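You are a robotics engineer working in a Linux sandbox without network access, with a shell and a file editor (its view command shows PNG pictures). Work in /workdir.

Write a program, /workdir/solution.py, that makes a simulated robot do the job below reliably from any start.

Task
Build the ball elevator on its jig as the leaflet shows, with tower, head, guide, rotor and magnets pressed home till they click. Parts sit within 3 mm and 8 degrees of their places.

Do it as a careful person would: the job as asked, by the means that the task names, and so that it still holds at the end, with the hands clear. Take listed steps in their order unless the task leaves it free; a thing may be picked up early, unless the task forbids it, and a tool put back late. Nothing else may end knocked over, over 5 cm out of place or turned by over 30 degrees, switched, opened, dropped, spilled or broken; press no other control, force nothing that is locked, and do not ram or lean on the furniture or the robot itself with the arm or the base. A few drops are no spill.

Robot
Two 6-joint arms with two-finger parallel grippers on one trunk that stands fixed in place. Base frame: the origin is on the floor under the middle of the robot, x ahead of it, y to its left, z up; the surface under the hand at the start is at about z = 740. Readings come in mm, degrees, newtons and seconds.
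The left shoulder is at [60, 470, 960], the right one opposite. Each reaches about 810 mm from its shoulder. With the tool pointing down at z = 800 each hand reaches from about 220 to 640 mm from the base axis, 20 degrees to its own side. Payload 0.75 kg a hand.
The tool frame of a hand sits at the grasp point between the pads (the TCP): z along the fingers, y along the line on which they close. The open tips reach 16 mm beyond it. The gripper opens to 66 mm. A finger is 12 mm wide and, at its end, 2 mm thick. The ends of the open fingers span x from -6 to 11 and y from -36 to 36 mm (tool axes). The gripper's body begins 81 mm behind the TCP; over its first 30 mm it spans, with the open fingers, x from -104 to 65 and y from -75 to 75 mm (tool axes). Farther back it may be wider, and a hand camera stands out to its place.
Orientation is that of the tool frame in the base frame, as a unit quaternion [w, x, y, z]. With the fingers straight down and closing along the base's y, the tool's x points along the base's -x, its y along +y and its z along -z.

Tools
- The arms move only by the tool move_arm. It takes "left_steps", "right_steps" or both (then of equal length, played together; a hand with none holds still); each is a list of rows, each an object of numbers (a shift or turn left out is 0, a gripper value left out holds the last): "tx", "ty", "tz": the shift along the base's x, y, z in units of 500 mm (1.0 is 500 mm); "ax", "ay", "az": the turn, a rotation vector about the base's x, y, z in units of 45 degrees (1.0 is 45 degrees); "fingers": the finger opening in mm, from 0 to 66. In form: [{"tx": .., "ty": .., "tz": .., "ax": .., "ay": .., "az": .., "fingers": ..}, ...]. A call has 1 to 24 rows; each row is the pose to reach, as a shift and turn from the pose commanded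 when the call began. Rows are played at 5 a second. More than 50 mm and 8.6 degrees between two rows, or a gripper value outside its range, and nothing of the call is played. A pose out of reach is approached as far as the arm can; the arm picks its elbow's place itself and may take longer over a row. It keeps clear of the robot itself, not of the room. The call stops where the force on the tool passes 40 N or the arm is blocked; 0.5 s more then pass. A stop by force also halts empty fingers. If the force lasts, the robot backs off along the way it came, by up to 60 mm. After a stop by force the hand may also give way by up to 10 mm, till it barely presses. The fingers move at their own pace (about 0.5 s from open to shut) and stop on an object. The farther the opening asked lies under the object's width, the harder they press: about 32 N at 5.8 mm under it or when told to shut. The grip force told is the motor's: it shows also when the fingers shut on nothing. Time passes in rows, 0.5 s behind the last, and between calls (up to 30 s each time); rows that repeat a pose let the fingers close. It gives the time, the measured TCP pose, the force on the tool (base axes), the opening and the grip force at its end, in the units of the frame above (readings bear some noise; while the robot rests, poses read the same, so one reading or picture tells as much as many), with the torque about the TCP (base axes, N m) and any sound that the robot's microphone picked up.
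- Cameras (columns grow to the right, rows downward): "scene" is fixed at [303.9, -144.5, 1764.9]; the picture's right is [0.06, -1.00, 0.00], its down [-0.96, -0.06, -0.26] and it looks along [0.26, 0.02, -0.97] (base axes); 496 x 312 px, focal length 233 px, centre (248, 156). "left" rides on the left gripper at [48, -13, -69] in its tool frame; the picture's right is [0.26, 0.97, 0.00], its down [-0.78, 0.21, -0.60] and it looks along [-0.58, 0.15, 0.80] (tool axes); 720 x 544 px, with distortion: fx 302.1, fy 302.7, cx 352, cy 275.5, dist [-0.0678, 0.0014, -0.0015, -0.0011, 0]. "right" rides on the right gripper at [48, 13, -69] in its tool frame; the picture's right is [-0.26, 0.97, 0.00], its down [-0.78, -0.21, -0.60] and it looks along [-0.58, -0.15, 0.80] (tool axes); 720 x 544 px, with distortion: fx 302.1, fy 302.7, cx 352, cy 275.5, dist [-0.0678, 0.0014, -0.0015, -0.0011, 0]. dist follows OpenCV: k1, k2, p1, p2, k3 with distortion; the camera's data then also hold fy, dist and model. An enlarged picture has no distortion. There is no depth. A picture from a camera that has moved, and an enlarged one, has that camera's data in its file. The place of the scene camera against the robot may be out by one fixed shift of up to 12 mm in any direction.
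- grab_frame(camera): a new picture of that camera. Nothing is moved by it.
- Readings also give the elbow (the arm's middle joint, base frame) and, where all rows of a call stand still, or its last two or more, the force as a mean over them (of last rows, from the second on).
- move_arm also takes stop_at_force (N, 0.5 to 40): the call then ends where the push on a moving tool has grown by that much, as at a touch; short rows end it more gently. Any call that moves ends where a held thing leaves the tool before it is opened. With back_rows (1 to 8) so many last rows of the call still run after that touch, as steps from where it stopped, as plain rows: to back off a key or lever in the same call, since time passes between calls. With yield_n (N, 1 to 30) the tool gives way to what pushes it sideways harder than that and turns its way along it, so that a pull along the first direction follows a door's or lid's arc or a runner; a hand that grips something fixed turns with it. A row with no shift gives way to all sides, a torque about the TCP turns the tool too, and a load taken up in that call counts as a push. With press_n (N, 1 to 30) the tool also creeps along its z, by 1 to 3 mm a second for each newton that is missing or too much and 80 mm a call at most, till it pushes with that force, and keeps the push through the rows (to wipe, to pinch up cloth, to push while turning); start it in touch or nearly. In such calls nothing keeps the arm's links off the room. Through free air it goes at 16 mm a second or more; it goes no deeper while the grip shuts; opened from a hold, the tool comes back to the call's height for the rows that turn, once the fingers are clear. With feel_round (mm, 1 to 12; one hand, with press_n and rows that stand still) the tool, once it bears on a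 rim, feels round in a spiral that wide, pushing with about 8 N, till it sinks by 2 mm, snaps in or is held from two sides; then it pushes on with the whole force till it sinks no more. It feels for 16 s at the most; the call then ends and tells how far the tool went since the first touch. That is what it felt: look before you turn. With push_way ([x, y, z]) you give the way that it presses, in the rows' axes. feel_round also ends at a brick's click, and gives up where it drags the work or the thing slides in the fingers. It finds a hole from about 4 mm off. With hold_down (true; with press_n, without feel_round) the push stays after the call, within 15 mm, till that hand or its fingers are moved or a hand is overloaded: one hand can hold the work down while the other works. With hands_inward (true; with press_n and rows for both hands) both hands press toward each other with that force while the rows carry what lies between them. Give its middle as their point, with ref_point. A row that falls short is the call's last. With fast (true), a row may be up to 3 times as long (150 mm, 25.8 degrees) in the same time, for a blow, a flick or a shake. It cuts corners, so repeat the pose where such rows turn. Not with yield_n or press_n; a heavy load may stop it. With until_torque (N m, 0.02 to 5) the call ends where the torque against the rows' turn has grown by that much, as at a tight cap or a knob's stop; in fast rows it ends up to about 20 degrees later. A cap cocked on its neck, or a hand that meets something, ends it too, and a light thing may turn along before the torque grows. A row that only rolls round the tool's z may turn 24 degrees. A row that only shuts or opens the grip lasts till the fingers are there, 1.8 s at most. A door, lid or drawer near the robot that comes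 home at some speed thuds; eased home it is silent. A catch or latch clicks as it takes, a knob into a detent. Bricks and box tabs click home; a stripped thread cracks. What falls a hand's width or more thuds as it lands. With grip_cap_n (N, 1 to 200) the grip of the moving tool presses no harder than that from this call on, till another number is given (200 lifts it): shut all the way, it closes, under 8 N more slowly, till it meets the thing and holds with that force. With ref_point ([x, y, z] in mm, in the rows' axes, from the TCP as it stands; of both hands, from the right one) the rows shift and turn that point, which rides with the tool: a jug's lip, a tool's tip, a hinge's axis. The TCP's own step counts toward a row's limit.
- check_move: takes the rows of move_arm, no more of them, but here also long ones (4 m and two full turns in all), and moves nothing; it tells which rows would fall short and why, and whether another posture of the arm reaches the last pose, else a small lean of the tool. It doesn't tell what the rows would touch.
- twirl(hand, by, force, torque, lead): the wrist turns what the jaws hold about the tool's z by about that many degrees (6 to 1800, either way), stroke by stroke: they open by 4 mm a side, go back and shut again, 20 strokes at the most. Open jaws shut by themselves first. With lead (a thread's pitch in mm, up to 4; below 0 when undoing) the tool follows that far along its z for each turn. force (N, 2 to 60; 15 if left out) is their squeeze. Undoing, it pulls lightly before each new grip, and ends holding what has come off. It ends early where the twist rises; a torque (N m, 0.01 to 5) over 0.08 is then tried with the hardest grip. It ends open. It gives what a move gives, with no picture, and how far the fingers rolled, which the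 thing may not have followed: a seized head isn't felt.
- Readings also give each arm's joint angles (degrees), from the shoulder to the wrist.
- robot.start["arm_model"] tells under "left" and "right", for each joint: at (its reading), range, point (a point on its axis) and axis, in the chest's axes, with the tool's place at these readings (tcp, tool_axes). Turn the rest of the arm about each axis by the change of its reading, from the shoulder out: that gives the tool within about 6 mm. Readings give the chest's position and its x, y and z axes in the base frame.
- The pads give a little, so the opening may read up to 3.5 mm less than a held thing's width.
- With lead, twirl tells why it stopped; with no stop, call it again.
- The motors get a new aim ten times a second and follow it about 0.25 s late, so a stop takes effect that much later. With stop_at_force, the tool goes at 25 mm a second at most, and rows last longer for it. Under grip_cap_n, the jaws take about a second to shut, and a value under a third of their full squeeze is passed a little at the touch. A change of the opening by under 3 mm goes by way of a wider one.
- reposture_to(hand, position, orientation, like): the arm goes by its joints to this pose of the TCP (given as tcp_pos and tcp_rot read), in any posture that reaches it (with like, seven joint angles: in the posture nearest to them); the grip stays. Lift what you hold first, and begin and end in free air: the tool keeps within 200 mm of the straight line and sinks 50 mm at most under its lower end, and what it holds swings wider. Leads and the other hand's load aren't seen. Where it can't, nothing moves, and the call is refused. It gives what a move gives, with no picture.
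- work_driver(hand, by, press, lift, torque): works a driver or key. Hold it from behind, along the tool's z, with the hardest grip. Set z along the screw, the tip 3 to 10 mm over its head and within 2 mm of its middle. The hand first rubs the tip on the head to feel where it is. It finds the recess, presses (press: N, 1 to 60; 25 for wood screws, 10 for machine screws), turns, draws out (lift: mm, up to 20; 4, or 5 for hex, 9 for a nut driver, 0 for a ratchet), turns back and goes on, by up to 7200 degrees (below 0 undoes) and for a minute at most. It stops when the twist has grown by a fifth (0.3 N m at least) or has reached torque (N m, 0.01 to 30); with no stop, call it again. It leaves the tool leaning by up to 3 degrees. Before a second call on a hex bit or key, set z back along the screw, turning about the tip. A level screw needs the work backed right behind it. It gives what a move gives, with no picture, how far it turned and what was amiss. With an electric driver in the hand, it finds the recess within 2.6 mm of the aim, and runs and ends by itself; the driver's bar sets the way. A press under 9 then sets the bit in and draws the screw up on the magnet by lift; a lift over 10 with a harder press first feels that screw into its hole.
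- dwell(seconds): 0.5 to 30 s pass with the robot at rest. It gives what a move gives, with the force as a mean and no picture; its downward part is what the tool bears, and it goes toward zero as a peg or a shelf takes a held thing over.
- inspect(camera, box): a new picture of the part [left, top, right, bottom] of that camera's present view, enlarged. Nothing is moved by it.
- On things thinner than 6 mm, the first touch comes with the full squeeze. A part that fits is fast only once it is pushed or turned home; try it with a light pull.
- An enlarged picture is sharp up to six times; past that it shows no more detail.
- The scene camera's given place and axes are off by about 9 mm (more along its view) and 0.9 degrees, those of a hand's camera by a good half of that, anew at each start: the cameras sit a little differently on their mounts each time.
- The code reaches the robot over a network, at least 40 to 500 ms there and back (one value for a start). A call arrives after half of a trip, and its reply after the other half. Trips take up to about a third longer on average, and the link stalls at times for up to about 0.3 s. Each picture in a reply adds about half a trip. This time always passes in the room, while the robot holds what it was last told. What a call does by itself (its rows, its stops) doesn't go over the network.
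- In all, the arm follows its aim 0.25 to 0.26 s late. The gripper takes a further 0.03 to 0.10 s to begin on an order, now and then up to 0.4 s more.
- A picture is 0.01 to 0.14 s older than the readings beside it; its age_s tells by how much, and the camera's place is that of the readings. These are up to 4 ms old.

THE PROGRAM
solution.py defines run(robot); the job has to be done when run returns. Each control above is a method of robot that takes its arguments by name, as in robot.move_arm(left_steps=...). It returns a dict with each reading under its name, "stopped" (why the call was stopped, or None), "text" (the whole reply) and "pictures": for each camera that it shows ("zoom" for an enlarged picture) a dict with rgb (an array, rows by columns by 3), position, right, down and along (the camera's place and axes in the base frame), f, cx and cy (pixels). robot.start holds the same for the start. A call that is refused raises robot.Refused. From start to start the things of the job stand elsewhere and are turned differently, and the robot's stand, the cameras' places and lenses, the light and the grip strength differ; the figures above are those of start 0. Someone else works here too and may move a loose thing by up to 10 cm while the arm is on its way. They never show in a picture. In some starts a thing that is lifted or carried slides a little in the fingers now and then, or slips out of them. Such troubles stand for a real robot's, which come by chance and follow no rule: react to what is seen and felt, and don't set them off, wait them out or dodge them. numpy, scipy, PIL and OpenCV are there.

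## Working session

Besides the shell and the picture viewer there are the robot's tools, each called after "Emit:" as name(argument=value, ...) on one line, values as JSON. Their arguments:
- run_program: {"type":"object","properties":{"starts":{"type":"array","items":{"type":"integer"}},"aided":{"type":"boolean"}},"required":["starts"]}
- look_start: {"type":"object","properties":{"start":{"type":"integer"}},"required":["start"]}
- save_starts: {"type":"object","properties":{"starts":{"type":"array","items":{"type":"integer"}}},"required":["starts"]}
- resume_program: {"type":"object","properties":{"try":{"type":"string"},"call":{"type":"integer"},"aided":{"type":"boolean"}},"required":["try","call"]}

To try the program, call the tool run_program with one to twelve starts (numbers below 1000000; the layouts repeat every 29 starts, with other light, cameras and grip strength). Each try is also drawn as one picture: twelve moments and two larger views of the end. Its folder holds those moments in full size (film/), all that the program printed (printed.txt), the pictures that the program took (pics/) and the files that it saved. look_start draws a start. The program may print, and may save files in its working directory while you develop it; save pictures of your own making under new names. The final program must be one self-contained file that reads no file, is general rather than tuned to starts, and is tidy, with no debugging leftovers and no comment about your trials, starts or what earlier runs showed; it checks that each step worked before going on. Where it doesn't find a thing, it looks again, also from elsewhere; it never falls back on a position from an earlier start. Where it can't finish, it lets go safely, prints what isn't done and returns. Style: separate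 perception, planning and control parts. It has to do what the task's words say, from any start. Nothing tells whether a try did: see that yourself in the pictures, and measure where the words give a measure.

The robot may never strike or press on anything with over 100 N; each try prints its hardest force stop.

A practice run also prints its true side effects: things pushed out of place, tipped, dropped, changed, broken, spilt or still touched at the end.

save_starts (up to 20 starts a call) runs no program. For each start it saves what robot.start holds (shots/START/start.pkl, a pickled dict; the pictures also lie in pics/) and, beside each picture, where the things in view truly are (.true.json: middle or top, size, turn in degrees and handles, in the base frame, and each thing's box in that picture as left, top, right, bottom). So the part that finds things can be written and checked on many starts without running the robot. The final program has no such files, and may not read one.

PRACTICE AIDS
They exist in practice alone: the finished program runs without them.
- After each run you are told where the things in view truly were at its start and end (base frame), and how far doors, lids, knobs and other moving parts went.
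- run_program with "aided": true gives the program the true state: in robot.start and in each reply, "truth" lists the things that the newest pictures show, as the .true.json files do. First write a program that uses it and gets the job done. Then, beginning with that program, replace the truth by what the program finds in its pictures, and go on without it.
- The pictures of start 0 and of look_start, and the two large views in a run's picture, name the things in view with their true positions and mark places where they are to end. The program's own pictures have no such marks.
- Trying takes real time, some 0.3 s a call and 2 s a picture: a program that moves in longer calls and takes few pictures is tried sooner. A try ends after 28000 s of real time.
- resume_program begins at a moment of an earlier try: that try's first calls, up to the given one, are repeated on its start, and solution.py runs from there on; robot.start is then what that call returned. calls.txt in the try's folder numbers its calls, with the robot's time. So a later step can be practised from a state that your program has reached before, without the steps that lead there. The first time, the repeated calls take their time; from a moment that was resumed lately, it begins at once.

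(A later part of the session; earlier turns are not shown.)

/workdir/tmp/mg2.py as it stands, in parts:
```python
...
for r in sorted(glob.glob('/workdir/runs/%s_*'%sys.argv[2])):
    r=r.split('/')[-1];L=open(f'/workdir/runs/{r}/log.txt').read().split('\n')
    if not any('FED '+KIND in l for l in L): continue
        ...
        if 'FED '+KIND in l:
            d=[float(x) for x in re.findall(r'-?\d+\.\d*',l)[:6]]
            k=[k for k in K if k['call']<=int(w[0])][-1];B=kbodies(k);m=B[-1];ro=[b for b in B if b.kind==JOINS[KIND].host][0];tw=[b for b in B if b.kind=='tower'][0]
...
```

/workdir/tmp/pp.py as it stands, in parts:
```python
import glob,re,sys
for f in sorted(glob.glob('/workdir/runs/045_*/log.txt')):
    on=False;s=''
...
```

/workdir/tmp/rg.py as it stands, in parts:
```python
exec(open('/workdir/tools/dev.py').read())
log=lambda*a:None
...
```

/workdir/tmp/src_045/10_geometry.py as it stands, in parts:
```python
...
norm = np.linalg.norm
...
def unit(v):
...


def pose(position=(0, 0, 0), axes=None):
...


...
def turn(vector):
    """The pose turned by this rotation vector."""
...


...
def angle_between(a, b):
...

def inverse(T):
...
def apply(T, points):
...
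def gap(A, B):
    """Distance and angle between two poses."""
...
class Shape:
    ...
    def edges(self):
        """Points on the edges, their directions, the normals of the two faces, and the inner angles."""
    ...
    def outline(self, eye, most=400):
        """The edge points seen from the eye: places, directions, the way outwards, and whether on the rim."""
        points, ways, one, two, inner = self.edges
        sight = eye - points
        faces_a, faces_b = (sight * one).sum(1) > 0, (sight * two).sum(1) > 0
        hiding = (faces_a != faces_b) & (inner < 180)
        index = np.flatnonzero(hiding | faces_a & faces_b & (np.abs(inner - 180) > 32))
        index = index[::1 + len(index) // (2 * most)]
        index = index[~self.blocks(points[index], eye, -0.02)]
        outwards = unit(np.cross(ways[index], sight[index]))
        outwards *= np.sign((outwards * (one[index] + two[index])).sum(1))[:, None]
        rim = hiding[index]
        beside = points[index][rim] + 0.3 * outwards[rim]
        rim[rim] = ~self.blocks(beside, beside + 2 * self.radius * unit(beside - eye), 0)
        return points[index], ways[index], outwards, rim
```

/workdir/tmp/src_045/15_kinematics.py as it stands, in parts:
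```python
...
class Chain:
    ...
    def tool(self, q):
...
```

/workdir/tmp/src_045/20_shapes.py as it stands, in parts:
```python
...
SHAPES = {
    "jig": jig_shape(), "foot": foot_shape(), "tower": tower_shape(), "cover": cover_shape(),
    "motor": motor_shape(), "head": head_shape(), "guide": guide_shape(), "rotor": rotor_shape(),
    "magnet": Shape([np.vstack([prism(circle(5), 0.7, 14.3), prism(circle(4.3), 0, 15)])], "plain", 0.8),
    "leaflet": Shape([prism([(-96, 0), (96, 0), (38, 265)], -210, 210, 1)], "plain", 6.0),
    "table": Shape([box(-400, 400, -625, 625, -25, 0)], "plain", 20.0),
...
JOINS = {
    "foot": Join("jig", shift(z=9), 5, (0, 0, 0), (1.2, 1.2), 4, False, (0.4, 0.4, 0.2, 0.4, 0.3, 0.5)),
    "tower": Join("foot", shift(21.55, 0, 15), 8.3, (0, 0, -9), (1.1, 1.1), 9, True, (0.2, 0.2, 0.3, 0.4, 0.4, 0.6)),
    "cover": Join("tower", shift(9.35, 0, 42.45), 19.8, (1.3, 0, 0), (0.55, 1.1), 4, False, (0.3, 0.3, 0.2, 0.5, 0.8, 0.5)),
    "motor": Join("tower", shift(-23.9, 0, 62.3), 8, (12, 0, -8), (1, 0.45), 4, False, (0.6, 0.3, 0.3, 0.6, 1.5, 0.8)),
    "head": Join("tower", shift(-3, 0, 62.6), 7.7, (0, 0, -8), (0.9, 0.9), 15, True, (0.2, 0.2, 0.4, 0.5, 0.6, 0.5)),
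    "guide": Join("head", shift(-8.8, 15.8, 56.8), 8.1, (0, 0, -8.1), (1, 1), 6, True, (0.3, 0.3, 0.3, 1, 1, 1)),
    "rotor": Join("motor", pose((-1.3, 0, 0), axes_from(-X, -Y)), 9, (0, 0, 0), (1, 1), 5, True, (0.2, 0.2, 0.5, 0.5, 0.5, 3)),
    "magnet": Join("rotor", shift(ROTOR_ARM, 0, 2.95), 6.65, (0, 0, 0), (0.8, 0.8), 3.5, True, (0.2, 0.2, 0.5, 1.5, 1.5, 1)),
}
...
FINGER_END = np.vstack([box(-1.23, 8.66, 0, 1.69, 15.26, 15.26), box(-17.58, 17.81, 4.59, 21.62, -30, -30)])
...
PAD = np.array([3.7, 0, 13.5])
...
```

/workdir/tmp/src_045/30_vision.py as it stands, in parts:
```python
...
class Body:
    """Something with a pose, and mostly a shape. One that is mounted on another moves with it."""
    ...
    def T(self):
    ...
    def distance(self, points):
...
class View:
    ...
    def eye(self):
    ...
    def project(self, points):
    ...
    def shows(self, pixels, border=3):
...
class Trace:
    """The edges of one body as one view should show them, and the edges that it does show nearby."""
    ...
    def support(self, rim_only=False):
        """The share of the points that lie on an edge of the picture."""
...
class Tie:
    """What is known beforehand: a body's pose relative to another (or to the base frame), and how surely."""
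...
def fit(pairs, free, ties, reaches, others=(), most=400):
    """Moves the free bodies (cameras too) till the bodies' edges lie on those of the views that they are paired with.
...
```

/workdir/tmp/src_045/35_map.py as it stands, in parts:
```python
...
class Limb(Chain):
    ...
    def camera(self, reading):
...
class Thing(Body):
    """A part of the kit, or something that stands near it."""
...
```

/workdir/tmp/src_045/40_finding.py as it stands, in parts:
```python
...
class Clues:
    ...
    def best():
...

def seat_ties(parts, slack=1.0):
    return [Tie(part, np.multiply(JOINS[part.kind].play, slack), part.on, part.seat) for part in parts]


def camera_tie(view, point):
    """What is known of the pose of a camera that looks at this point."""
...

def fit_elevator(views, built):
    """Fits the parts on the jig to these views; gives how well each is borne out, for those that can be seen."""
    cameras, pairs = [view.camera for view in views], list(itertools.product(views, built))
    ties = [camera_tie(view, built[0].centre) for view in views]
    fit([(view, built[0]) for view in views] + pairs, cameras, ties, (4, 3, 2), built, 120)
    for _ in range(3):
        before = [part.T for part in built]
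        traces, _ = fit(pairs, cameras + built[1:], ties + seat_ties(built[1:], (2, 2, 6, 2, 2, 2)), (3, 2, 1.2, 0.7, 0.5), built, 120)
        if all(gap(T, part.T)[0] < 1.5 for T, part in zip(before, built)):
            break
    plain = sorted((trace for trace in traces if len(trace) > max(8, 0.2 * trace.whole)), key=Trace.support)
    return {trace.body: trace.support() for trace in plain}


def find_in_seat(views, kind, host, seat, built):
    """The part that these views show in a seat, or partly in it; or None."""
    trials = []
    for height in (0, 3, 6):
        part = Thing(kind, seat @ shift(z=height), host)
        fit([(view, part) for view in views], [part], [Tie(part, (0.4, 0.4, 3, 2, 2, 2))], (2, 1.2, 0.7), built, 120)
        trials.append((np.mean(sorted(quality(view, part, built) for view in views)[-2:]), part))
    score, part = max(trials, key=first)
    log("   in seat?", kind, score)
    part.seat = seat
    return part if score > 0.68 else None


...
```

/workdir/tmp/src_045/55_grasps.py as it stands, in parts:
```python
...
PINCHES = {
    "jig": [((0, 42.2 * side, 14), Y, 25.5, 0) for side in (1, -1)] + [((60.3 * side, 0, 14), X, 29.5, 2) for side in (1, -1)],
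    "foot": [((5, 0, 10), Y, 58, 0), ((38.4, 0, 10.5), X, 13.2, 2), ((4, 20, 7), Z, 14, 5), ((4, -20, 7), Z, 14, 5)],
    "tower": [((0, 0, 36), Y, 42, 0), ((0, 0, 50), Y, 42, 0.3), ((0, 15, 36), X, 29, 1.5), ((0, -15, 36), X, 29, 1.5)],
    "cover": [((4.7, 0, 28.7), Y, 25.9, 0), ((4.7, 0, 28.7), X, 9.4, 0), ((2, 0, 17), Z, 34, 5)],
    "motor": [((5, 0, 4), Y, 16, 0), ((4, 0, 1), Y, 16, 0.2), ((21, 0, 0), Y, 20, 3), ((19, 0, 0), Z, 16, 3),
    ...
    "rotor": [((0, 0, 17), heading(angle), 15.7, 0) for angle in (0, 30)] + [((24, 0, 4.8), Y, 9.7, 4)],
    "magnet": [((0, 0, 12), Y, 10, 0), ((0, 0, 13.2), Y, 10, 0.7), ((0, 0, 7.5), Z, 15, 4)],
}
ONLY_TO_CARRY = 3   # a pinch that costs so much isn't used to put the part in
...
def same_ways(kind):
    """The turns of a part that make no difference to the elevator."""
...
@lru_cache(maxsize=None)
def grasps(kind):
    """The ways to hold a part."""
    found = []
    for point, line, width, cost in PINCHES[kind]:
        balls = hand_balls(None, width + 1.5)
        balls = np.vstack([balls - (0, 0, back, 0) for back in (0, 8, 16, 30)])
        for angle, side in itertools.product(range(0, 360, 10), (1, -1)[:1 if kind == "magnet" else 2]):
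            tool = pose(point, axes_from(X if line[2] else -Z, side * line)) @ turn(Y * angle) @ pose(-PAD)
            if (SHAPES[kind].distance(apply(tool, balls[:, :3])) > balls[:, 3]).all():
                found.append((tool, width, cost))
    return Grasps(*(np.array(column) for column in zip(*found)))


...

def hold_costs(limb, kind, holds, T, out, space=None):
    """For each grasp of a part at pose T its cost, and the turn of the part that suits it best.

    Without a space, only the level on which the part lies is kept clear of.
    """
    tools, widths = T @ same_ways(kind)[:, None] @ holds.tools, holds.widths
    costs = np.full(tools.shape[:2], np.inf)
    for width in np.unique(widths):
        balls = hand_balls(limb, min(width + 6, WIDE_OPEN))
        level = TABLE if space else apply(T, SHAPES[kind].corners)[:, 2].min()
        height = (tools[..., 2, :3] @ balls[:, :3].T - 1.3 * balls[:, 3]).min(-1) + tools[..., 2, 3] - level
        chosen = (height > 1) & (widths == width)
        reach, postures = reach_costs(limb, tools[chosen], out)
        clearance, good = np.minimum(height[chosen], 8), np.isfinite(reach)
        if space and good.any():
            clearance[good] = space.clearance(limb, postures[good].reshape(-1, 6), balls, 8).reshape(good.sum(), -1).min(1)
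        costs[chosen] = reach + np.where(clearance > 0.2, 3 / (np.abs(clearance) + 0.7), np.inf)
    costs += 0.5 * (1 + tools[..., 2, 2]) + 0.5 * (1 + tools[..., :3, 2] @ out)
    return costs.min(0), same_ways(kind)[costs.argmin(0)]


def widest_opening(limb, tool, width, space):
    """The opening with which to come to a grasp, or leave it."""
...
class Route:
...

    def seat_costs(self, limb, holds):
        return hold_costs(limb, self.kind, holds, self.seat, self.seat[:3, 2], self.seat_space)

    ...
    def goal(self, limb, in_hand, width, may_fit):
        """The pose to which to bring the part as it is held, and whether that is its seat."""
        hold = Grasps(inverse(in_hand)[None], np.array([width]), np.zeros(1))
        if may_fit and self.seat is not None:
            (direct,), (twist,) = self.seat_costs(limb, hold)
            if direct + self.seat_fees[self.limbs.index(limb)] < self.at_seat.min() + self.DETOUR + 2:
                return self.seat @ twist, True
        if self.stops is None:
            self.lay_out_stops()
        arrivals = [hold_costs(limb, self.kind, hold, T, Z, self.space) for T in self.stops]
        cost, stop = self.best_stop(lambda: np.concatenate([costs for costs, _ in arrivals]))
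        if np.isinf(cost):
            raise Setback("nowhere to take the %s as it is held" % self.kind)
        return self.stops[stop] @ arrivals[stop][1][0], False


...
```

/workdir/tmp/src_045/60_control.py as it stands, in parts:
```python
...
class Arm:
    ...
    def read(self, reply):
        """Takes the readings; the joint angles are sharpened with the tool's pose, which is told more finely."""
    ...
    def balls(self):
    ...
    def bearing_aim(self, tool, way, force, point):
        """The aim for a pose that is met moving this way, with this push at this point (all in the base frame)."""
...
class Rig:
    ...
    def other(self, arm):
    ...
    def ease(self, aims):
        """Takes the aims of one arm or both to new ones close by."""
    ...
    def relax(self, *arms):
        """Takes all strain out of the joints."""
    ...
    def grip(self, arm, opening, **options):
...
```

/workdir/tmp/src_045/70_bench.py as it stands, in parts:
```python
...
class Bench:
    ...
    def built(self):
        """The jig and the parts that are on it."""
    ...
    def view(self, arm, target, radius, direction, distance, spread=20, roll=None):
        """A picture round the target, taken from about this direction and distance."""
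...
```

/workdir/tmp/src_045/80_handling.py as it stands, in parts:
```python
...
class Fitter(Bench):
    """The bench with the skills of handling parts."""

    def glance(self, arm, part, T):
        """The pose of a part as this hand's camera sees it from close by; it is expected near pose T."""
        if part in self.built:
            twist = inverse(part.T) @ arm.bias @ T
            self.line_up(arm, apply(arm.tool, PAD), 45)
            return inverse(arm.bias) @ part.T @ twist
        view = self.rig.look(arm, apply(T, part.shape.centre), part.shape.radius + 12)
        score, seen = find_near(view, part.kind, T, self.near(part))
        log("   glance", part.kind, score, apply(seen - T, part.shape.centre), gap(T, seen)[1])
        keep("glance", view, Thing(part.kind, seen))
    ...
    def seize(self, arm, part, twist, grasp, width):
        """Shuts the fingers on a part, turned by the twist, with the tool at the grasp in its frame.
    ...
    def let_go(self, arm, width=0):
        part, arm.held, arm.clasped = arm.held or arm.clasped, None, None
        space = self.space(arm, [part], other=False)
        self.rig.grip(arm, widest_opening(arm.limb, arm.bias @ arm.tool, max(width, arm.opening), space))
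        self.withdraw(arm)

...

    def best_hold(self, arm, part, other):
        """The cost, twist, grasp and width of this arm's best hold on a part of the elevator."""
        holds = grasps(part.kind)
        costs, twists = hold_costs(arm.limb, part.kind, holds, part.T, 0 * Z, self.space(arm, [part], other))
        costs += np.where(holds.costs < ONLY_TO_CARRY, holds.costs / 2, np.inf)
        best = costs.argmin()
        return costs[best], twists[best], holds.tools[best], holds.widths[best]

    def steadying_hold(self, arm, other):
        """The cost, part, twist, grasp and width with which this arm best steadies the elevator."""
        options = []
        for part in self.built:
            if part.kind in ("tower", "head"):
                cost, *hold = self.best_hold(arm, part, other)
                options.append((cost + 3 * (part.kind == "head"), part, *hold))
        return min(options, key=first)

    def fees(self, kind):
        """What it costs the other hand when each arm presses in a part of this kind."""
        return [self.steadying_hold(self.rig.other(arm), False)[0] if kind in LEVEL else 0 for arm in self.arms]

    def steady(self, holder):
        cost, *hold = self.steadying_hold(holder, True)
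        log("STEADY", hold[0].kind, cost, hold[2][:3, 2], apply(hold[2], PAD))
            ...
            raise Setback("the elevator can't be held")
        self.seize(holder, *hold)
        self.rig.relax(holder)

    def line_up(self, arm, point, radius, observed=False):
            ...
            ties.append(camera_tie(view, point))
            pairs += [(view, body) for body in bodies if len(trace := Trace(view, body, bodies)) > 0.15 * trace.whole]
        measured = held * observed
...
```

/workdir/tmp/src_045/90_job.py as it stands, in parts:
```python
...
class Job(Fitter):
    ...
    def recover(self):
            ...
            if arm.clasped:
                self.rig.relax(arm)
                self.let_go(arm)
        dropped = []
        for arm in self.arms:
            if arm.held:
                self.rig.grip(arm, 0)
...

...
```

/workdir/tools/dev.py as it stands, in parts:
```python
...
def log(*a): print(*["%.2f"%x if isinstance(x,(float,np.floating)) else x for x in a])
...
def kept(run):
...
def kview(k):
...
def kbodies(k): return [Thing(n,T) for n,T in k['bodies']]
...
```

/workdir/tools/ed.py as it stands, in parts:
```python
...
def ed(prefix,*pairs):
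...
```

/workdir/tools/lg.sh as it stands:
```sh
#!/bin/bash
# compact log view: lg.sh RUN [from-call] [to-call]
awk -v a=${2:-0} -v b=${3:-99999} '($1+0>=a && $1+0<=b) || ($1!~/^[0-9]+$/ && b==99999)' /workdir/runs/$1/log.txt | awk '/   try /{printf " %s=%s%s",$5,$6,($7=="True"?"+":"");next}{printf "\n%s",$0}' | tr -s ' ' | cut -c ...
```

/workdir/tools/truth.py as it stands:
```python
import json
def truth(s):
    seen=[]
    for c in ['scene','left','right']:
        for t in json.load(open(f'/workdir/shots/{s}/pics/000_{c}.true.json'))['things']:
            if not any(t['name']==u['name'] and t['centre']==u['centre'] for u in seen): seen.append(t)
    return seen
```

```bash
cd /workdir && cat tools/ed.py; grep -n "outline(" src/*.py; sed -n '/^def fit(/,/^def /p' src/30_vision.py; grep -n -A8 "def shows" src/30_vision.py; sed -n '/^def quality/,/^def /p' src/40_finding.py
```

```text
import glob
def ed(prefix,*pairs):
    p=glob.glob(f'/workdir/src/{prefix}_*.py')[0] if prefix[0].isdigit() else '/workdir/'+prefix
    s=open(p).read()
    for a,b in zip(pairs[::2],pairs[1::2]):
        if isinstance(a,tuple):
            i=s.index(a[0]);j=s.index(a[1],i+1) if a[1] else len(s);s=s[:i]+b+s[j:]
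        else:
            assert s.count(a)==1,(p,s.count(a),a[:80]);s=s.replace(a,b)
    open(p,'w').write(s)
src/10_geometry.py:261:    def outline(self, eye, most=400):
src/30_vision.py:131:        points, ways, outwards, rim = body.shape.outline(apply(inverse(T), eye), most)
def fit(pairs, free, ties, reaches, others=(), most=400):
    """Moves the free bodies (cameras too) till the bodies' edges lie on those of the views that they are paired with.

    Each reach (mm) is one round of searching for edges. Gives the last traces and the covariance of the free bodies.
    """
    traces, H = [], np.eye(6 * len(free))
    for reach in reaches:
        traces = [Trace(view, body, others, most) for view, body in pairs]
        used = [trace for trace in traces if len(trace) >= 8]
        for trace in used:
            trace.search(max(3.0, reach * trace.scale))
        for share in (1.3, 0.9, 0.6, 0.45):
            H, pull = 1e-6 * np.eye(6 * len(free)), np.zeros(6 * len(free))
            for i, body in enumerate(free):
                H[6 * i + 5, 6 * i + 5] += 1e6 * (body.shape is SHAPES["magnet"])
            for tie in ties:
                J, miss = tie.rows(free)
                H, pull = H + J.T @ J, pull + J.T @ miss
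            for trace in used:
                miss, weights = trace.weights(reach, share)
                J = np.zeros((len(trace), 6 * len(free)))
                for i, body in enumerate(free):
                    sign = (body in trace.body.chain()) - (body in trace.view.camera.chain())
                    if sign:
                        J[:, 6 * i:6 * i + 6] = sign * trace.rates(body)
                rim = trace.rim * trace.scale
                weighted = (J.T - np.outer(J.T @ (weights * rim), rim) / (weights @ rim ** 2 + SWELL ** -2)) * weights
                H, pull = H + weighted @ J, pull + weighted @ miss
            for body, step in zip(free, np.linalg.solve(H, pull).reshape(-1, 6)):
                body.local = nudged(body.local, step)
    return traces, np.linalg.inv(H)


class Matcher:
    """Slides outlines over a view to find where they fit best, roughly but from far off."""

    BINS = 8

    def __init__(self, view, colour, cell):
        """The cell is the size, in pixels, of the steps of the search."""
        self.view, self.cell, self.signed = view, max(1.0, cell), colour in ("green", "blue")
        image = -80 * view.tint(colour) if self.signed else view.rgb
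        image = cv2.resize(image, None, fx=1 / self.cell, fy=1 / self.cell, interpolation=cv2.INTER_AREA)
        image = cv2.GaussianBlur(np.float32(image), (0, 0), 0.7)
        gx, gy = (np.atleast_3d(cv2.Sobel(image, -1, *order, scale=0.125)) for order in ((1, 0), (0, 1)))
        channel = (gx * gx + gy * gy).argmax(-1)[..., None]
        size, angle = cv2.cartToPolar(*(np.take_along_axis(g, channel, -1)[..., 0] for g in (gx, gy)))
        size = np.maximum(size - 0.7, 0)
        size, self.maps = size / (size + 3), []
        for k in range(self.BINS * (1 + self.signed)):
            match = np.cos(angle - np.float32(k * np.pi / self.BINS))
            match = np.maximum(match, 0) if self.signed else match
            for _ in range(3):
                match *= match
            match *= size
            self.maps.append(0.4 * match + 0.6 * cv2.dilate(match, np.ones((3, 3), np.uint8)))
        self.maps, self.pad = np.array(self.maps), 0

    def scores(self, points, ways):
        """How well edges at these points (any stack of them), running these ways, agree with the picture."""
        pixels = self.view.project(points)
        along = self.view.project(points + ways) - pixels
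        bins = np.rint(np.arctan2(-along[..., 0], along[..., 1]) / np.pi * self.BINS).astype(int) % self.BINS
        seen = self.view.shows(pixels, self.cell)
        cells = ((pixels + 0.5) / self.cell * seen[..., None]).astype(int) + self.pad
        return self.maps[bins, cells[..., 1], cells[..., 0]] * seen

    def slide(self, body, reach, others=()):
        """The best score of the body's outline within reach (mm) across the line of sight, and its pose there."""
        trace = Trace(self.view, body, others, most=70)
        keep = trace.rim if self.signed else np.ones(len(trace), bool)
        if keep.sum() < 8:
            return 0.0, body.T
        span = int(reach * trace.scale / self.cell) + 1
        if span >= self.pad:
            more = span + 2 - self.pad
            self.maps, self.pad = np.pad(self.maps, ((0, 0), (more, more), (more, more))), span + 2
        cells = np.rint((trace.pixels[keep] + 0.5) / self.cell - 0.5).astype(int) + self.pad - span
        angles = np.arctan2(trace.normals[keep, 1], trace.normals[keep, 0])
        bins = np.rint(angles / np.pi * self.BINS).astype(int) % len(self.maps)
        total = np.zeros((2 * span + 1, 2 * span + 1), np.float32)
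        for k, (u, v) in zip(bins, cells):
            total += self.maps[k, v:v + 2 * span + 1, u:u + 2 * span + 1]
        _, best, _, place = cv2.minMaxLoc(cv2.GaussianBlur(total, (0, 0), 0.6))
        eye, centre = self.view.eye, body.centre
        ray = self.view.rays(self.view.project(centre) + (np.array(place) - span) * self.cell)
        return best / keep.sum(), pose(eye + ray * norm(centre - eye) - centre) @ body.T

64:    def shows(self, pixels, border=3):
65-        return ((pixels > border) & (pixels < self.size - 1 - border)).all(-1)
66-
67-    def rays(self, pixels):
68-        flat = (np.asarray(pixels, float) - self.middle) / self.f
69-        return unit(np.insert(flat, 2, 1, axis=-1)) @ self.camera.T[:3, :3].T
70-
71-    def on_level(self, pixels, z):
72-        rays = self.rays(pixels)
def quality(view, body, others=()):
    """How well the view bears out that the body is there, from 0 to 1."""
    trace = Trace(view, body, others, 200)
    if len(trace) < max(8, 0.3 * trace.whole):
        return 0.0
    trace.search(4)
    score = (trace.support() + trace.support(True)) / 2
    inside = view.cover(body.pieces)
    green = view.tint("green") > 0.45
    if body.shape.colour == "green":
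        near = view.cover(body.pieces, min(12, 3 * trace.scale))
        near &= ~view.cover([piece for other in view.screens + list(others) for piece in other.pieces
                             if other is not body and other.shape.radius < 70 or other in view.screens])
        return score * ((inside & green & near).sum() / max(1, ((inside | green) & near).sum())) ** 2
    return score * (1 - max(0.0, green[inside].mean() - 0.2))


def looks_like(view, thing):
```

```bash
cd /workdir && export OMP_NUM_THREADS=1; python3 - <<'E'
exec(open('tools/ed.py').read())
ed('10','''    def outline(self, eye, most=400):
        """The edge points seen from the eye: places, directions, the way outwards, and whether on the rim."""''','''    def outline(self, eye, wanted, most):
        """Those of the wanted edge points that the eye sees: places, directions, the way outwards, and whether on the rim."""''',
'index = np.flatnonzero(hiding | faces_a & faces_b & (np.abs(inner - 180) > 32))','index = np.flatnonzero(wanted & (hiding | faces_a & faces_b & (np.abs(inner - 180) > 32)))')
ed('30','''        points, ways, outwards, rim = body.shape.outline(apply(inverse(T), eye), most)
        world = apply(T, points)
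        self.whole = len(points)
        seen = view.shows(view.project(world)) & (np.abs((unit(world - eye) * (ways @ T[:3, :3].T)).sum(1)) < 0.97)
''','''        shown = view.shows(view.project(apply(T, body.shape.edges[0])))
        points, ways, outwards, rim = body.shape.outline(apply(inverse(T), eye), shown, most)
        world = apply(T, points)
        self.whole = len(points) / max(shown.mean(), 1e-3)
        seen = np.abs((unit(world - eye) * (ways @ T[:3, :3].T)).sum(1)) < 0.97
''')
E
cat > tmp/lu.py <<'E'
exec(open('/workdir/tools/dev.py').read().replace('/workdir/src/',__import__('sys').argv[1]))
import re
def chainup(B):
    for b in B[1:]:
        h=[x for x in B if x.kind==JOINS[b.kind].host][0];T=b.T;loc=inverse(h.T)@T
        seats=[turn(Z*a)@JOINS[b.kind].seat@tw for a in ((0,120,240) if b.kind=='magnet' else (0,)) for tw in same_ways(b.kind)]
        b.seat=min(seats,key=lambda s:sum(gap(s,loc)));b.on=h;b.local=loc
res={};t0=time.process_time()
for r in sorted(glob.glob('/workdir/runs/045_*')):
    r=r.split('/')[-1];L=open(f'/workdir/runs/{r}/log.txt').read().split('\n');K=[k for k in kept(r)['kept'] if k['tag']=='line']
    for l in L:
        w=l.split()
        if 'FED' in l and float(re.findall(r'-?\d+\.\d*',l)[2])<1.1:
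            ks=[k for k in K if k['call']==int(w[0])]
            if len(ks)<2: continue
            B=kbodies(ks[0]);m=B.pop();chainup(B);tool=Body(ks[0]['screens'][0][0]);V=[kview(k) for k in ks[:2]]
            for v in V: v.camera.local,v.camera.on=inverse(tool.T)@v.camera.T,tool;v.screens[0].local,v.screens[0].on=np.eye(4),tool
            m=Thing(m.kind,inverse(tool.T)@m.T,tool);ties=[Tie(tool,(1.5,.4),axes=pose(PAD))]+seat_ties(B[1:])+[Tie(p,(1,1),p.on) for p in B[1:]]
            fit(list(itertools.product(V,B)),[tool]+B[1:],ties,(4,3,2,1.2,.7,.5),B+[m],120)
            h=[x for x in B if x.kind==JOINS[m.kind].host][0];j=JOINS[m.kind]
            S=min((h.T@turn(Z*a)@j.seat for a in((0,120,240) if m.kind=='magnet' else (0,))),key=lambda S:norm(S[:3,3]-m.T[:3,3]))
            res.setdefault(m.kind+('lo' if m.kind=='magnet' and m.T[2,3]<800 else ''),[]).append(apply(inverse(S)@m.T,j.nose)-j.nose)
for k,v in res.items(): v=np.array(v);print(k,len(v),'mean',v.mean(0),'sd',v.std(0))
print(np.array(res['magnetlo'])[:,2],'cpu',time.process_time()-t0)
E
(timeout 500 python3 tmp/lu.py /workdir/tmp/src_045/ > tmp/o1.txt 2>&1 &) ; timeout 500 python3 tmp/lu.py /workdir/src/; sleep 2; cat tmp/o1.txt
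```

```text
foot 11 mean [-0.09  0.18  0.54] sd [0.25 0.23 0.18]
tower 11 mean [-0.01  0.03  0.12] sd [0.14 0.05 0.31]
cover 12 mean [ 3.11  0.23 -0.41] sd [7.04 0.58 1.49]
motor 11 mean [ 0.15  0.11 -0.18] sd [0.33 0.26 0.36]
head 11 mean [-0.09 -0.06  0.31] sd [0.23 0.15 0.48]
guide 10 mean [0.33 0.04 0.18] sd [0.43 0.35 0.26]
rotor 10 mean [-0.37  0.09 -0.65] sd [0.25 0.63 0.59]
magnetlo 15 mean [ 0.5  -0.11 -0.18] sd [0.34 0.35 0.73]
magnet 18 mean [ 0.31 -0.15  0.22] sd [0.35 0.3  0.41]
[-0.57  0.62  0.66  0.6   0.01 -0.7  -0.87 -1.5  -0.98 -1.07  0.85 -0.56  0.56  0.24 -0.01] cpu 55.042794064000006
foot 11 mean [-0.12  0.18  0.55] sd [0.23 0.22 0.17]
tower 11 mean [-0.    0.04  0.17] sd [0.15 0.08 0.31]
cover 12 mean [ 3.11  0.22 -0.41] sd [7.04 0.58 1.5 ]
motor 11 mean [ 0.14  0.11 -0.21] sd [0.33 0.26 0.34]
head 11 mean [-0.09 -0.05  0.31] sd [0.23 0.15 0.48]
guide 10 mean [0.36 0.05 0.15] sd [0.45 0.36 0.27]
rotor 10 mean [-0.31  0.05 -0.64] sd [0.26 0.61 0.58]
magnetlo 15 mean [ 0.52 -0.23 -0.86] sd [0.43 0.47 1.59]
magnet 18 mean [ 0.3  -0.15  0.23] sd [0.35 0.29 0.39]
[-0.49  1.    0.13  0.73 -1.94 -3.06 -4.02 -3.31 -1.36 -1.31  0.97 -0.36  0.84  0.42 -1.17] cpu 54.811297798999995
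```

```bash
cd /workdir && export OMP_NUM_THREADS=1; python3 - <<'E'
exec(open('tools/ed.py').read())
ed('55','''    "magnet": [((0, 0, 12), Y, 10, 0), ((0, 0, 13.2), Y, 10, 0.7), ((0, 0, 7.5), Z, 15, 4)],
}''','''    "magnet": [((0, 0, 13.4), Y, 10, 0), ((0, 0, 7.5), Z, 15, 4)],
}
POKES = {"guide": (-1, -0.5, 13.2), "magnet": (0, 0, 15)}   # where the tips of the shut fingers press a small part home
POKE_GAP = 2.5''',
'''def grasps(kind):
    """The ways to hold a part."""
    found = []
    for point, line, width, cost in PINCHES[kind]:
''','''def grasps(kind, poking=False):
    """The ways to hold a part, or to stand ready to poke it."""
    found, pinches, pads = [], PINCHES[kind], [PAD]
    if poking:
        pinches, pads = [(POKES[kind] + POKE_GAP * Z, line, 0, 0) for line in (Y, X)], FINGER_END[[0, 7]] * (1, 0, 1)
    for (point, line, width, cost), pad in itertools.product(pinches, pads):
''','@ turn(Y * angle) @ pose(-PAD)\n            if (SHAPES[kind].distance(apply(tool, balls[:, :3])) > balls[:, 3]).all():',
'@ turn(Y * angle) @ pose(-pad)\n            if (SHAPES[kind].distance(apply(tool, balls[:, :3])) > balls[:, 3] + 0.9 * POKE_GAP * poking).all():',
'''def hold_costs(limb, kind, holds, T, out, space=None):
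    """For each grasp of a part at pose T its cost, and the turn of the part that suits it best.

    Without a space, only the level on which the part lies is kept clear of.
    """''','''def hold_costs(limb, kind, holds, T, out, space=None, least=0.2):
    """For each grasp of a part at pose T its cost, and the turn of the part that suits it best.

    The hand keeps the least clearance from the space; without one, only from the level on which the part lies.
    """''','np.where(clearance > 0.2, 3 / (np.abs(clearance) + 0.7), np.inf)','np.where(clearance > least, 3 / (np.abs(clearance - least) + 0.9), np.inf)',
'''    def seat_costs(self, limb, holds):
        return hold_costs(limb, self.kind, holds, self.seat, self.seat[:3, 2], self.seat_space)''','''    def seat_costs(self, limb, holds, least=0.2):
        return hold_costs(limb, self.kind, holds, self.seat, self.seat[:3, 2], self.seat_space, least)''',
'(direct,), (twist,) = self.seat_costs(limb, hold)','(direct,), (twist,) = self.seat_costs(limb, hold, -0.6)')
E
cat > tmp/t.py <<'E'
exec(open('/workdir/tools/dev.py').read())
print(FINGER_END[[0,7]])
for k in POKES:
    g=grasps(k,True);print(k,len(g.costs),sorted(set(np.round(angle_between(g.tools[:,:3,2],-Z)))))
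E
python3 tmp/t.py; W=330 tools/lg.sh 045_start17 860 1210 | grep -E "audit|PRESS|seat|SETB"; W=330 tools/lg.sh 045_start8 760 1300 | grep -E "audit|PRESS|seat|SETB"
```

```text
[[-1.23  0.   15.26]
 [ 8.66  1.69 15.26]]
guide 66 [np.float64(0.0), np.float64(10.0), np.float64(20.0), np.float64(30.0), np.float64(40.0), np.float64(50.0), np.float64(60.0), np.float64(70.0), np.float64(80.0)]
magnet 34 [np.float64(0.0), np.float64(10.0), np.float64(20.0), np.float64(30.0), np.float64(40.0), np.float64(50.0), np.float64(60.0), np.float64(70.0), np.float64(80.0)]
 863 1646 138 audit 6 rot 95 z-0.1 0.1/1 mot -1 z-0.2 0.5/2 mag 91 z-0.0 0.2/1 cov 93 z-0.1 0.4/2 mag 77 z-0.1 0.1/1 gui 80 z-0.3 0.5/1 hea 80 z0.6 0.6/1 tow 73 z0.1 0.2/1 foo 87 z-0.1 0.3/1
 931 1782 154 audit 7 rot 95 z0.0 0.4/2 mot -1 z-0.1 0.3/4 mag 51 z-0.1 0.1/1 cov 94 z-0.0 0.4/2 mag 73 z-0.1 0.2/1 gui 92 z-0.4 0.5/1 hea 81 z0.7 0.7/1 mag 67 z-0.2 0.3/1 tow 66 z-0.0 0.2/0 foo 87 z-0.0 0.3/1
 944 1827 157 audit 7 rot 98 z-0.7 0.7/2 mot 43 z-0.5 1.2/4 mag 91 z0.2 1.2/8 cov 93 z-0.0 0.2/1 mag 86 z-0.0 0.2/1 gui 93 z0.0 0.4/0 hea 87 z0.4 0.6/1 mag 86 z-0.1 0.5/2 tow 80 z0.3 0.3/0 foo 89 z-0.2 0.3/0
 944 1827 159 PRESS magnet [3.83 inf]
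 985 1906 164 audit 7 rot 98 z-0.2 0.3/1 mot -1 z-0.9 1.0/7 mag 64 z0.1 0.2/1 cov 94 z-0.2 0.5/2 mag 57 z0.3 1.3/7 gui 81 z-0.3 0.5/1 hea 81 z1.3 1.4/5 mag 52 z-0.2 0.2/1 tow 75 z0.1 0.2/1 foo 88 z-0.1 0.3/1
 985 1906 164 PRESS head [1.32 1.27]
1017 1963 167 audit 7 rot 96 z0.1 0.1/2 mot -1 z-0.1 0.3/1 mag 82 z-0.0 0.1/1 cov 94 z-0.1 0.3/2 mag 64 z0.2 1.5/8 gui 81 z-0.2 0.5/1 hea 83 z0.2 0.3/0 mag -1 z0.0 0.0/0 tow 69 z0.1 0.2/1 foo 86 z-0.1 0.4/0
1017 1963 170 PRESS magnet [3.41 7.46]
1056 2038 176 audit 7 rot 91 z-0.0 0.1/1 mot -1 z-0.0 0.3/1 mag 17 z-0.8 1.2/14 cov 93 z-0.2 0.4/2 mag 42 z-6.5 6.7/8 gui 81 z-0.3 0.5/1 hea 83 z0.3 0.3/0 mag 33 z-0.7 2.9/8 tow 79 z-0.0 0.1/1 foo 85 z0.1 0.2/1
1070 2074 182 audit 7 rot 99 z-0.3 0.4/2 mot 41 z0.1 0.8/3 mag 41 z0.6 2.9/8 cov 93 z0.0 0.2/1 mag 55 z-8.1 8.1/4 gui 91 z-0.1 0.3/0 hea 88 z0.2 0.3/0 mag 44 z-0.2 0.8/19 tow 80 z0.1 0.1/0 foo 88 z-0.2 0.2/1
1070 2074 182 in seat? magnet 0.62
1203 2329 197 SETBACK the magnet can't be found
 771 1548 109 audit 5 rot 96 z0.6 1.0/2 mot -1 z-0.4 0.8/2 gui 90 z-0.2 0.3/0 foo 87 z-0.0 0.2/1 mag 64 z-0.1 0.2/1 tow 77 z0.1 0.2/1 hea 77 z0.4 0.5/0 cov 92 z-0.1 0.3/1
 866 1711 133 audit 6 rot 96 z-0.1 0.2/2 mot -1 z0.1 0.3/2 gui 91 z-0.1 0.3/0 foo 88 z-0.1 0.4/1 mag 62 z-0.1 0.2/1 mag 68 z-0.3 0.3/2 tow 76 z0.2 0.2/1 hea 76 z0.4 0.4/0 cov 92 z-0.0 0.4/1
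 943 1882 151 audit 7 rot 97 z-0.2 0.3/1 mot -1 z0.1 0.3/2 gui 86 z-0.2 0.3/1 foo 87 z0.0 0.5/1 mag 65 z0.0 0.1/1 mag 72 z-0.2 0.2/2 tow 80 z0.1 0.2/1 hea 77 z0.4 0.5/0 mag 78 z0.2 0.4/1 cov 90 z0.0 0.4/2
 955 1924 153 audit 7 rot 99 z-0.8 0.9/1 mot 49 z0.2 1.0/1 gui 86 z-0.0 0.1/0 foo 86 z-0.3 0.5/0 mag 88 z-0.0 1.3/8 mag 77 z-0.1 0.6/4 tow 81 z0.1 0.1/0 hea 92 z0.3 0.4/0 mag 83 z-0.1 0.2/1 cov 90 z0.0 0.1/1
 955 1924 155 PRESS magnet [3.99 inf]
 998 2010 160 audit 7 rot 96 z-0.1 0.1/2 mot -1 z-0.3 0.5/3 gui 82 z-0.1 0.3/1 foo 80 z-0.1 0.3/1 mag 68 z-0.2 0.2/1 mag 65 z-0.0 0.2/2 tow 73 z0.2 0.3/1 hea 73 z0.8 0.8/2 mag 77 z-0.1 0.1/1 cov 91 z-0.2 0.6/1
1011 2056 162 audit 7 rot 97 z0.3 0.6/3 mot 51 z-1.0 1.1/5 gui 88 z0.0 0.3/1 foo 89 z-0.2 0.4/0 mag 89 z0.1 1.2/8 mag 78 z-0.0 0.4/3 tow 85 z0.3 0.3/0 hea 89 z0.5 0.7/2 mag 82 z-0.1 0.2/1 cov 92 z-0.1 0.3/1
1011 2056 164 PRESS magnet [3.97 inf]
1055 2145 169 audit 7 rot 93 z-0.2 0.2/2 mot -1 z-0.7 1.0/7 gui 84 z-0.2 0.3/0 foo 86 z-0.1 0.3/1 mag 87 z-0.1 0.2/1 mag 66 z-0.2 0.3/2 tow 78 z0.2 0.2/1 hea 76 z1.5 1.5/5 mag 54 z-7.1 7.1/5 cov 91 z0.1 0.3/1
1055 2145 169 PRESS head [1.3 1.21]
1086 2206 173 audit 6 rot 94 z0.6 1.0/2 mot -1 z-0.7 0.9/2 gui 85 z-0.4 0.7/1 foo 87 z0.3 0.6/0 mag 68 z-0.2 0.3/1 mag 71 z-0.2 0.2/2 tow 81 z0.1 0.2/0 hea 82 z0.4 0.4/1 mag 40 z-6.6 6.7/7 cov 84 z0.1 0.4/1
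1100 2244 177 audit 6 rot 95 z-1.1 1.3/2 mot 52 z0.5 1.6/3 gui 90 z-0.1 0.3/1 foo 94 z-0.2 0.5/0 mag 91 z0.1 1.2/7 mag 89 z0.0 0.4/2 tow 81 z0.1 0.3/1 hea 90 z0.5 0.5/1 mag 62 z-8.5 8.6/7 cov 95 z0.1 0.1/1
1100 2244 177 PRESS tower [ inf 1.38]
1126 2300 180 audit 7 rot 96 z-0.0 0.1/2 mot -1 z-0.1 0.5/2 gui 88 z-0.0 0.4/1 foo 81 z-0.1 0.2/1 mag 66 z-0.1 0.2/1 mag 82 z-0.2 0.2/1 tow 81 z0.0 0.1/1 hea 77 z0.5 0.5/1 mag 75 z-0.0 0.2/1 cov 92 z0.1 0.4/2
1139 2348 182 audit 7 rot 97 z-0.4 0.6/3 mot 50 z-0.4 1.1/3 gui 85 z-0.0 0.2/0 foo 89 z-0.3 0.3/0 mag 88 z0.1 1.3/8 mag 84 z-0.2 0.7/3 tow 79 z0.1 0.1/0 hea 90 z0.4 0.4/1 mag 82 z-0.1 0.1/1 cov 90 z0.0 0.2/2
1139 2348 183 PRESS magnet [3.95 inf]
1183 2434 188 audit 7 rot 92 z-0.2 0.3/2 mot -1 z-0.5 0.8/6 gui 84 z-0.1 0.3/0 foo 81 z-0.0 0.3/1 mag 90 z-0.0 0.1/1 mag 69 z-0.2 0.2/2 tow 74 z0.0 0.1/1 hea 73 z1.4 1.4/5 mag 55 z-7.2 7.3/4 cov 92 z0.0 0.4/1
1183 2434 188 PRESS head [1.3 1.2]
1213 2492 192 audit 7 rot 96 z-0.1 0.1/2 mot -1 z-0.3 0.5/3 gui 82 z-0.3 0.9/1 foo 83 z0.4 0.7/0 mag 59 z-0.1 0.2/0 mag 73 z-0.3 0.3/2 tow 76 z0.0 0.1/0 hea 77 z0.4 0.4/1 mag 74 z-3.4 4.5/3 cov 85 z-0.1 0.7/2
1224 2526 198 audit 7 rot 99 z-1.3 1.3/3 mot 53 z-0.4 2.1/3 gui 90 z0.0 0.4/0 foo 90 z-0.2 0.3/0 mag 91 z-0.0 0.4/2 mag 83 z-0.1 0.6/3 tow 82 z0.3 0.3/0 hea 91 z0.3 0.3/1 mag 40 z-4.8 5.7/15 cov 92 z-0.1 0.5/2
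1240 2582 202 audit 7 rot 98 z-1.1 1.2/3 mot 61 z-0.4 1.9/4 gui 96 z-0.0 0.4/1 foo 95 z-0.1 0.3/0 mag 83 z0.0 0.2/1 mag 80 z-0.0 0.4/2 tow 83 z0.2 0.3/0 hea 87 z0.3 0.3/1 mag 50 z-4.5 5.4/18 cov 95 z-0.0 0.6/1
```

```bash
cd /workdir && export OMP_NUM_THREADS=1; python3 - <<'E'
exec(open('tools/ed.py').read())
ed('55','FINGER_END[[0, 7]] * (1, 0, 1)\n','FINGER_END[[0, 7]] * (1, 0, 1)\n')
ed('20','(0.8, 0.8), 3.5, True','(0.8, 0.8), 2.7, True','(0.9, 0.9), 15, True','(0.9, 0.9), 14, True')
ed('40',('def fit_elevator','def find_in_seat'),'''def fit_elevator(views, built, caught):
    """Fits the parts on the jig to these views; gives how well each is borne out, for those that can be seen.

    A magnet among the caught parts is known to sit exactly in its seat.
    """
    fast = [part for part in caught if part.kind == "magnet"]
    for part in fast:
        part.local = part.seat
    free = [part for part in built[1:] if part not in fast]
    cameras, pairs = [view.camera for view in views], list(itertools.product(views, in_sight(built)))
    ties = [camera_tie(view, built[0].centre) for view in views]
    fit([(view, built[0]) for view in views] + pairs, cameras, ties, (4, 3, 2), built, 120)
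    for _ in range(3):
        before = [part.T for part in built]
        traces, _ = fit(pairs, cameras + free, ties + seat_ties(free, (2, 2, 6, 2, 2, 2)), (3, 2, 1.2, 0.7, 0.5), built, 120)
        if all(gap(T, part.T)[0] < 1.5 for T, part in zip(before, built)):
            break
    plain = sorted((trace for trace in traces if len(trace) > max(8, 0.2 * trace.whole)), key=Trace.support)
    return {trace.body: trace.support() for trace in plain}


''','def seat_ties','''def in_sight(built):
    """The parts of the elevator that show enough of themselves to be measured: the head shuts the motor in."""
    return [part for part in built if part.kind != "motor" or all(other.kind != "head" for other in built)]


def seat_ties''')
ed('80','''    """The bench with the skills of handling parts."""
''','''    """The bench with the skills of handling parts."""

    HOLD_DOWN = 9 * -Z   # the push (N) of a hand that steadies the elevator
''',
'''        space = self.space(arm, [part], other=False)
        self.rig.grip(arm, widest_opening(arm.limb, arm.bias @ arm.tool, max(width, arm.opening), space))
''','''        self.rig.relax(arm)
        if arm.opening > 1:
            space = self.space(arm, [part], other=False)
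            self.rig.grip(arm, widest_opening(arm.limb, arm.bias @ arm.tool, max(width, arm.opening), space))
''',
('    def best_hold','    def fees'),'''    def best_hold(self, arm, part, other):
        """The cost, twist, grasp and width of this arm's best hold on a part of the elevator; a small one is only poked."""
        holds = grasps(part.kind, part.kind in POKES)
        costs, twists = hold_costs(arm.limb, part.kind, holds, part.T, part.T[:3, 2] * (part.kind in POKES), self.space(arm, [part], other))
        costs += np.where(holds.costs < ONLY_TO_CARRY, holds.costs / 2, np.inf)
        best = costs.argmin()
        return costs[best], twists[best], holds.tools[best], holds.widths[best]

    def steadying_hold(self, arm, other):
        """The cost, part, twist, grasp and width with which this arm best steadies the elevator.

        The head is to be preferred, since a push on the rotor's arms levers it up.
        """
        options = []
        for part in self.built:
            if part.kind in ("tower", "head"):
                cost, *hold = self.best_hold(arm, part, other)
                options.append((cost + 5 * (part.kind == "tower"), part, *hold))
        return min(options, key=first)

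''',
'''        self.seize(holder, *hold)
        self.rig.relax(holder)
''','''        self.seize(holder, *hold)
        self.rig.ease({holder: holder.bearing_aim(holder.tool, 0 * Z, self.HOLD_DOWN, apply(holder.tool, PAD))})
''',
'list(itertools.product(views, built))\n        ties = [Tie(tool, (1.5, 0.4), axes=pose(PAD))] + seat_ties(built[1:])',
'list(itertools.product(views, in_sight(built)))\n        ties = [Tie(tool, (1.5, 0.4), axes=pose(PAD))] + seat_ties(built[1:]) + [Tie(part, (1.5, 1.2), part.on) for part in built[1:]]',
'for body in bodies if len(trace :=','for body in in_sight(built) + held if len(trace :=')
E
grep -n "let_go\|relax" src/*.py
```

```text
src/60_control.py:182:    def relax(self, *arms):
src/60_control.py:204:        self.relax(arm)
src/80_handling.py:43:        rig.relax(arm)
src/80_handling.py:48:            self.let_go(arm, width)
src/80_handling.py:82:    def let_go(self, arm, width=0):
src/80_handling.py:84:        self.rig.relax(arm)
src/80_handling.py:99:        self.let_go(arm)
src/80_handling.py:124:        self.let_go(arm)
src/80_handling.py:244:        rig.relax(arm)
src/80_handling.py:272:        rig.relax(*aims)
src/80_handling.py:326:                rig.relax(arm)
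src/80_handling.py:327:                self.let_go(arm)
src/80_handling.py:333:                self.let_go(rig.other(arm))
src/80_handling.py:364:                self.let_go(each)
src/90_job.py:188:                self.rig.relax(arm)
src/90_job.py:189:                self.let_go(arm)
src/90_job.py:213:                    self.let_go(arm)
```

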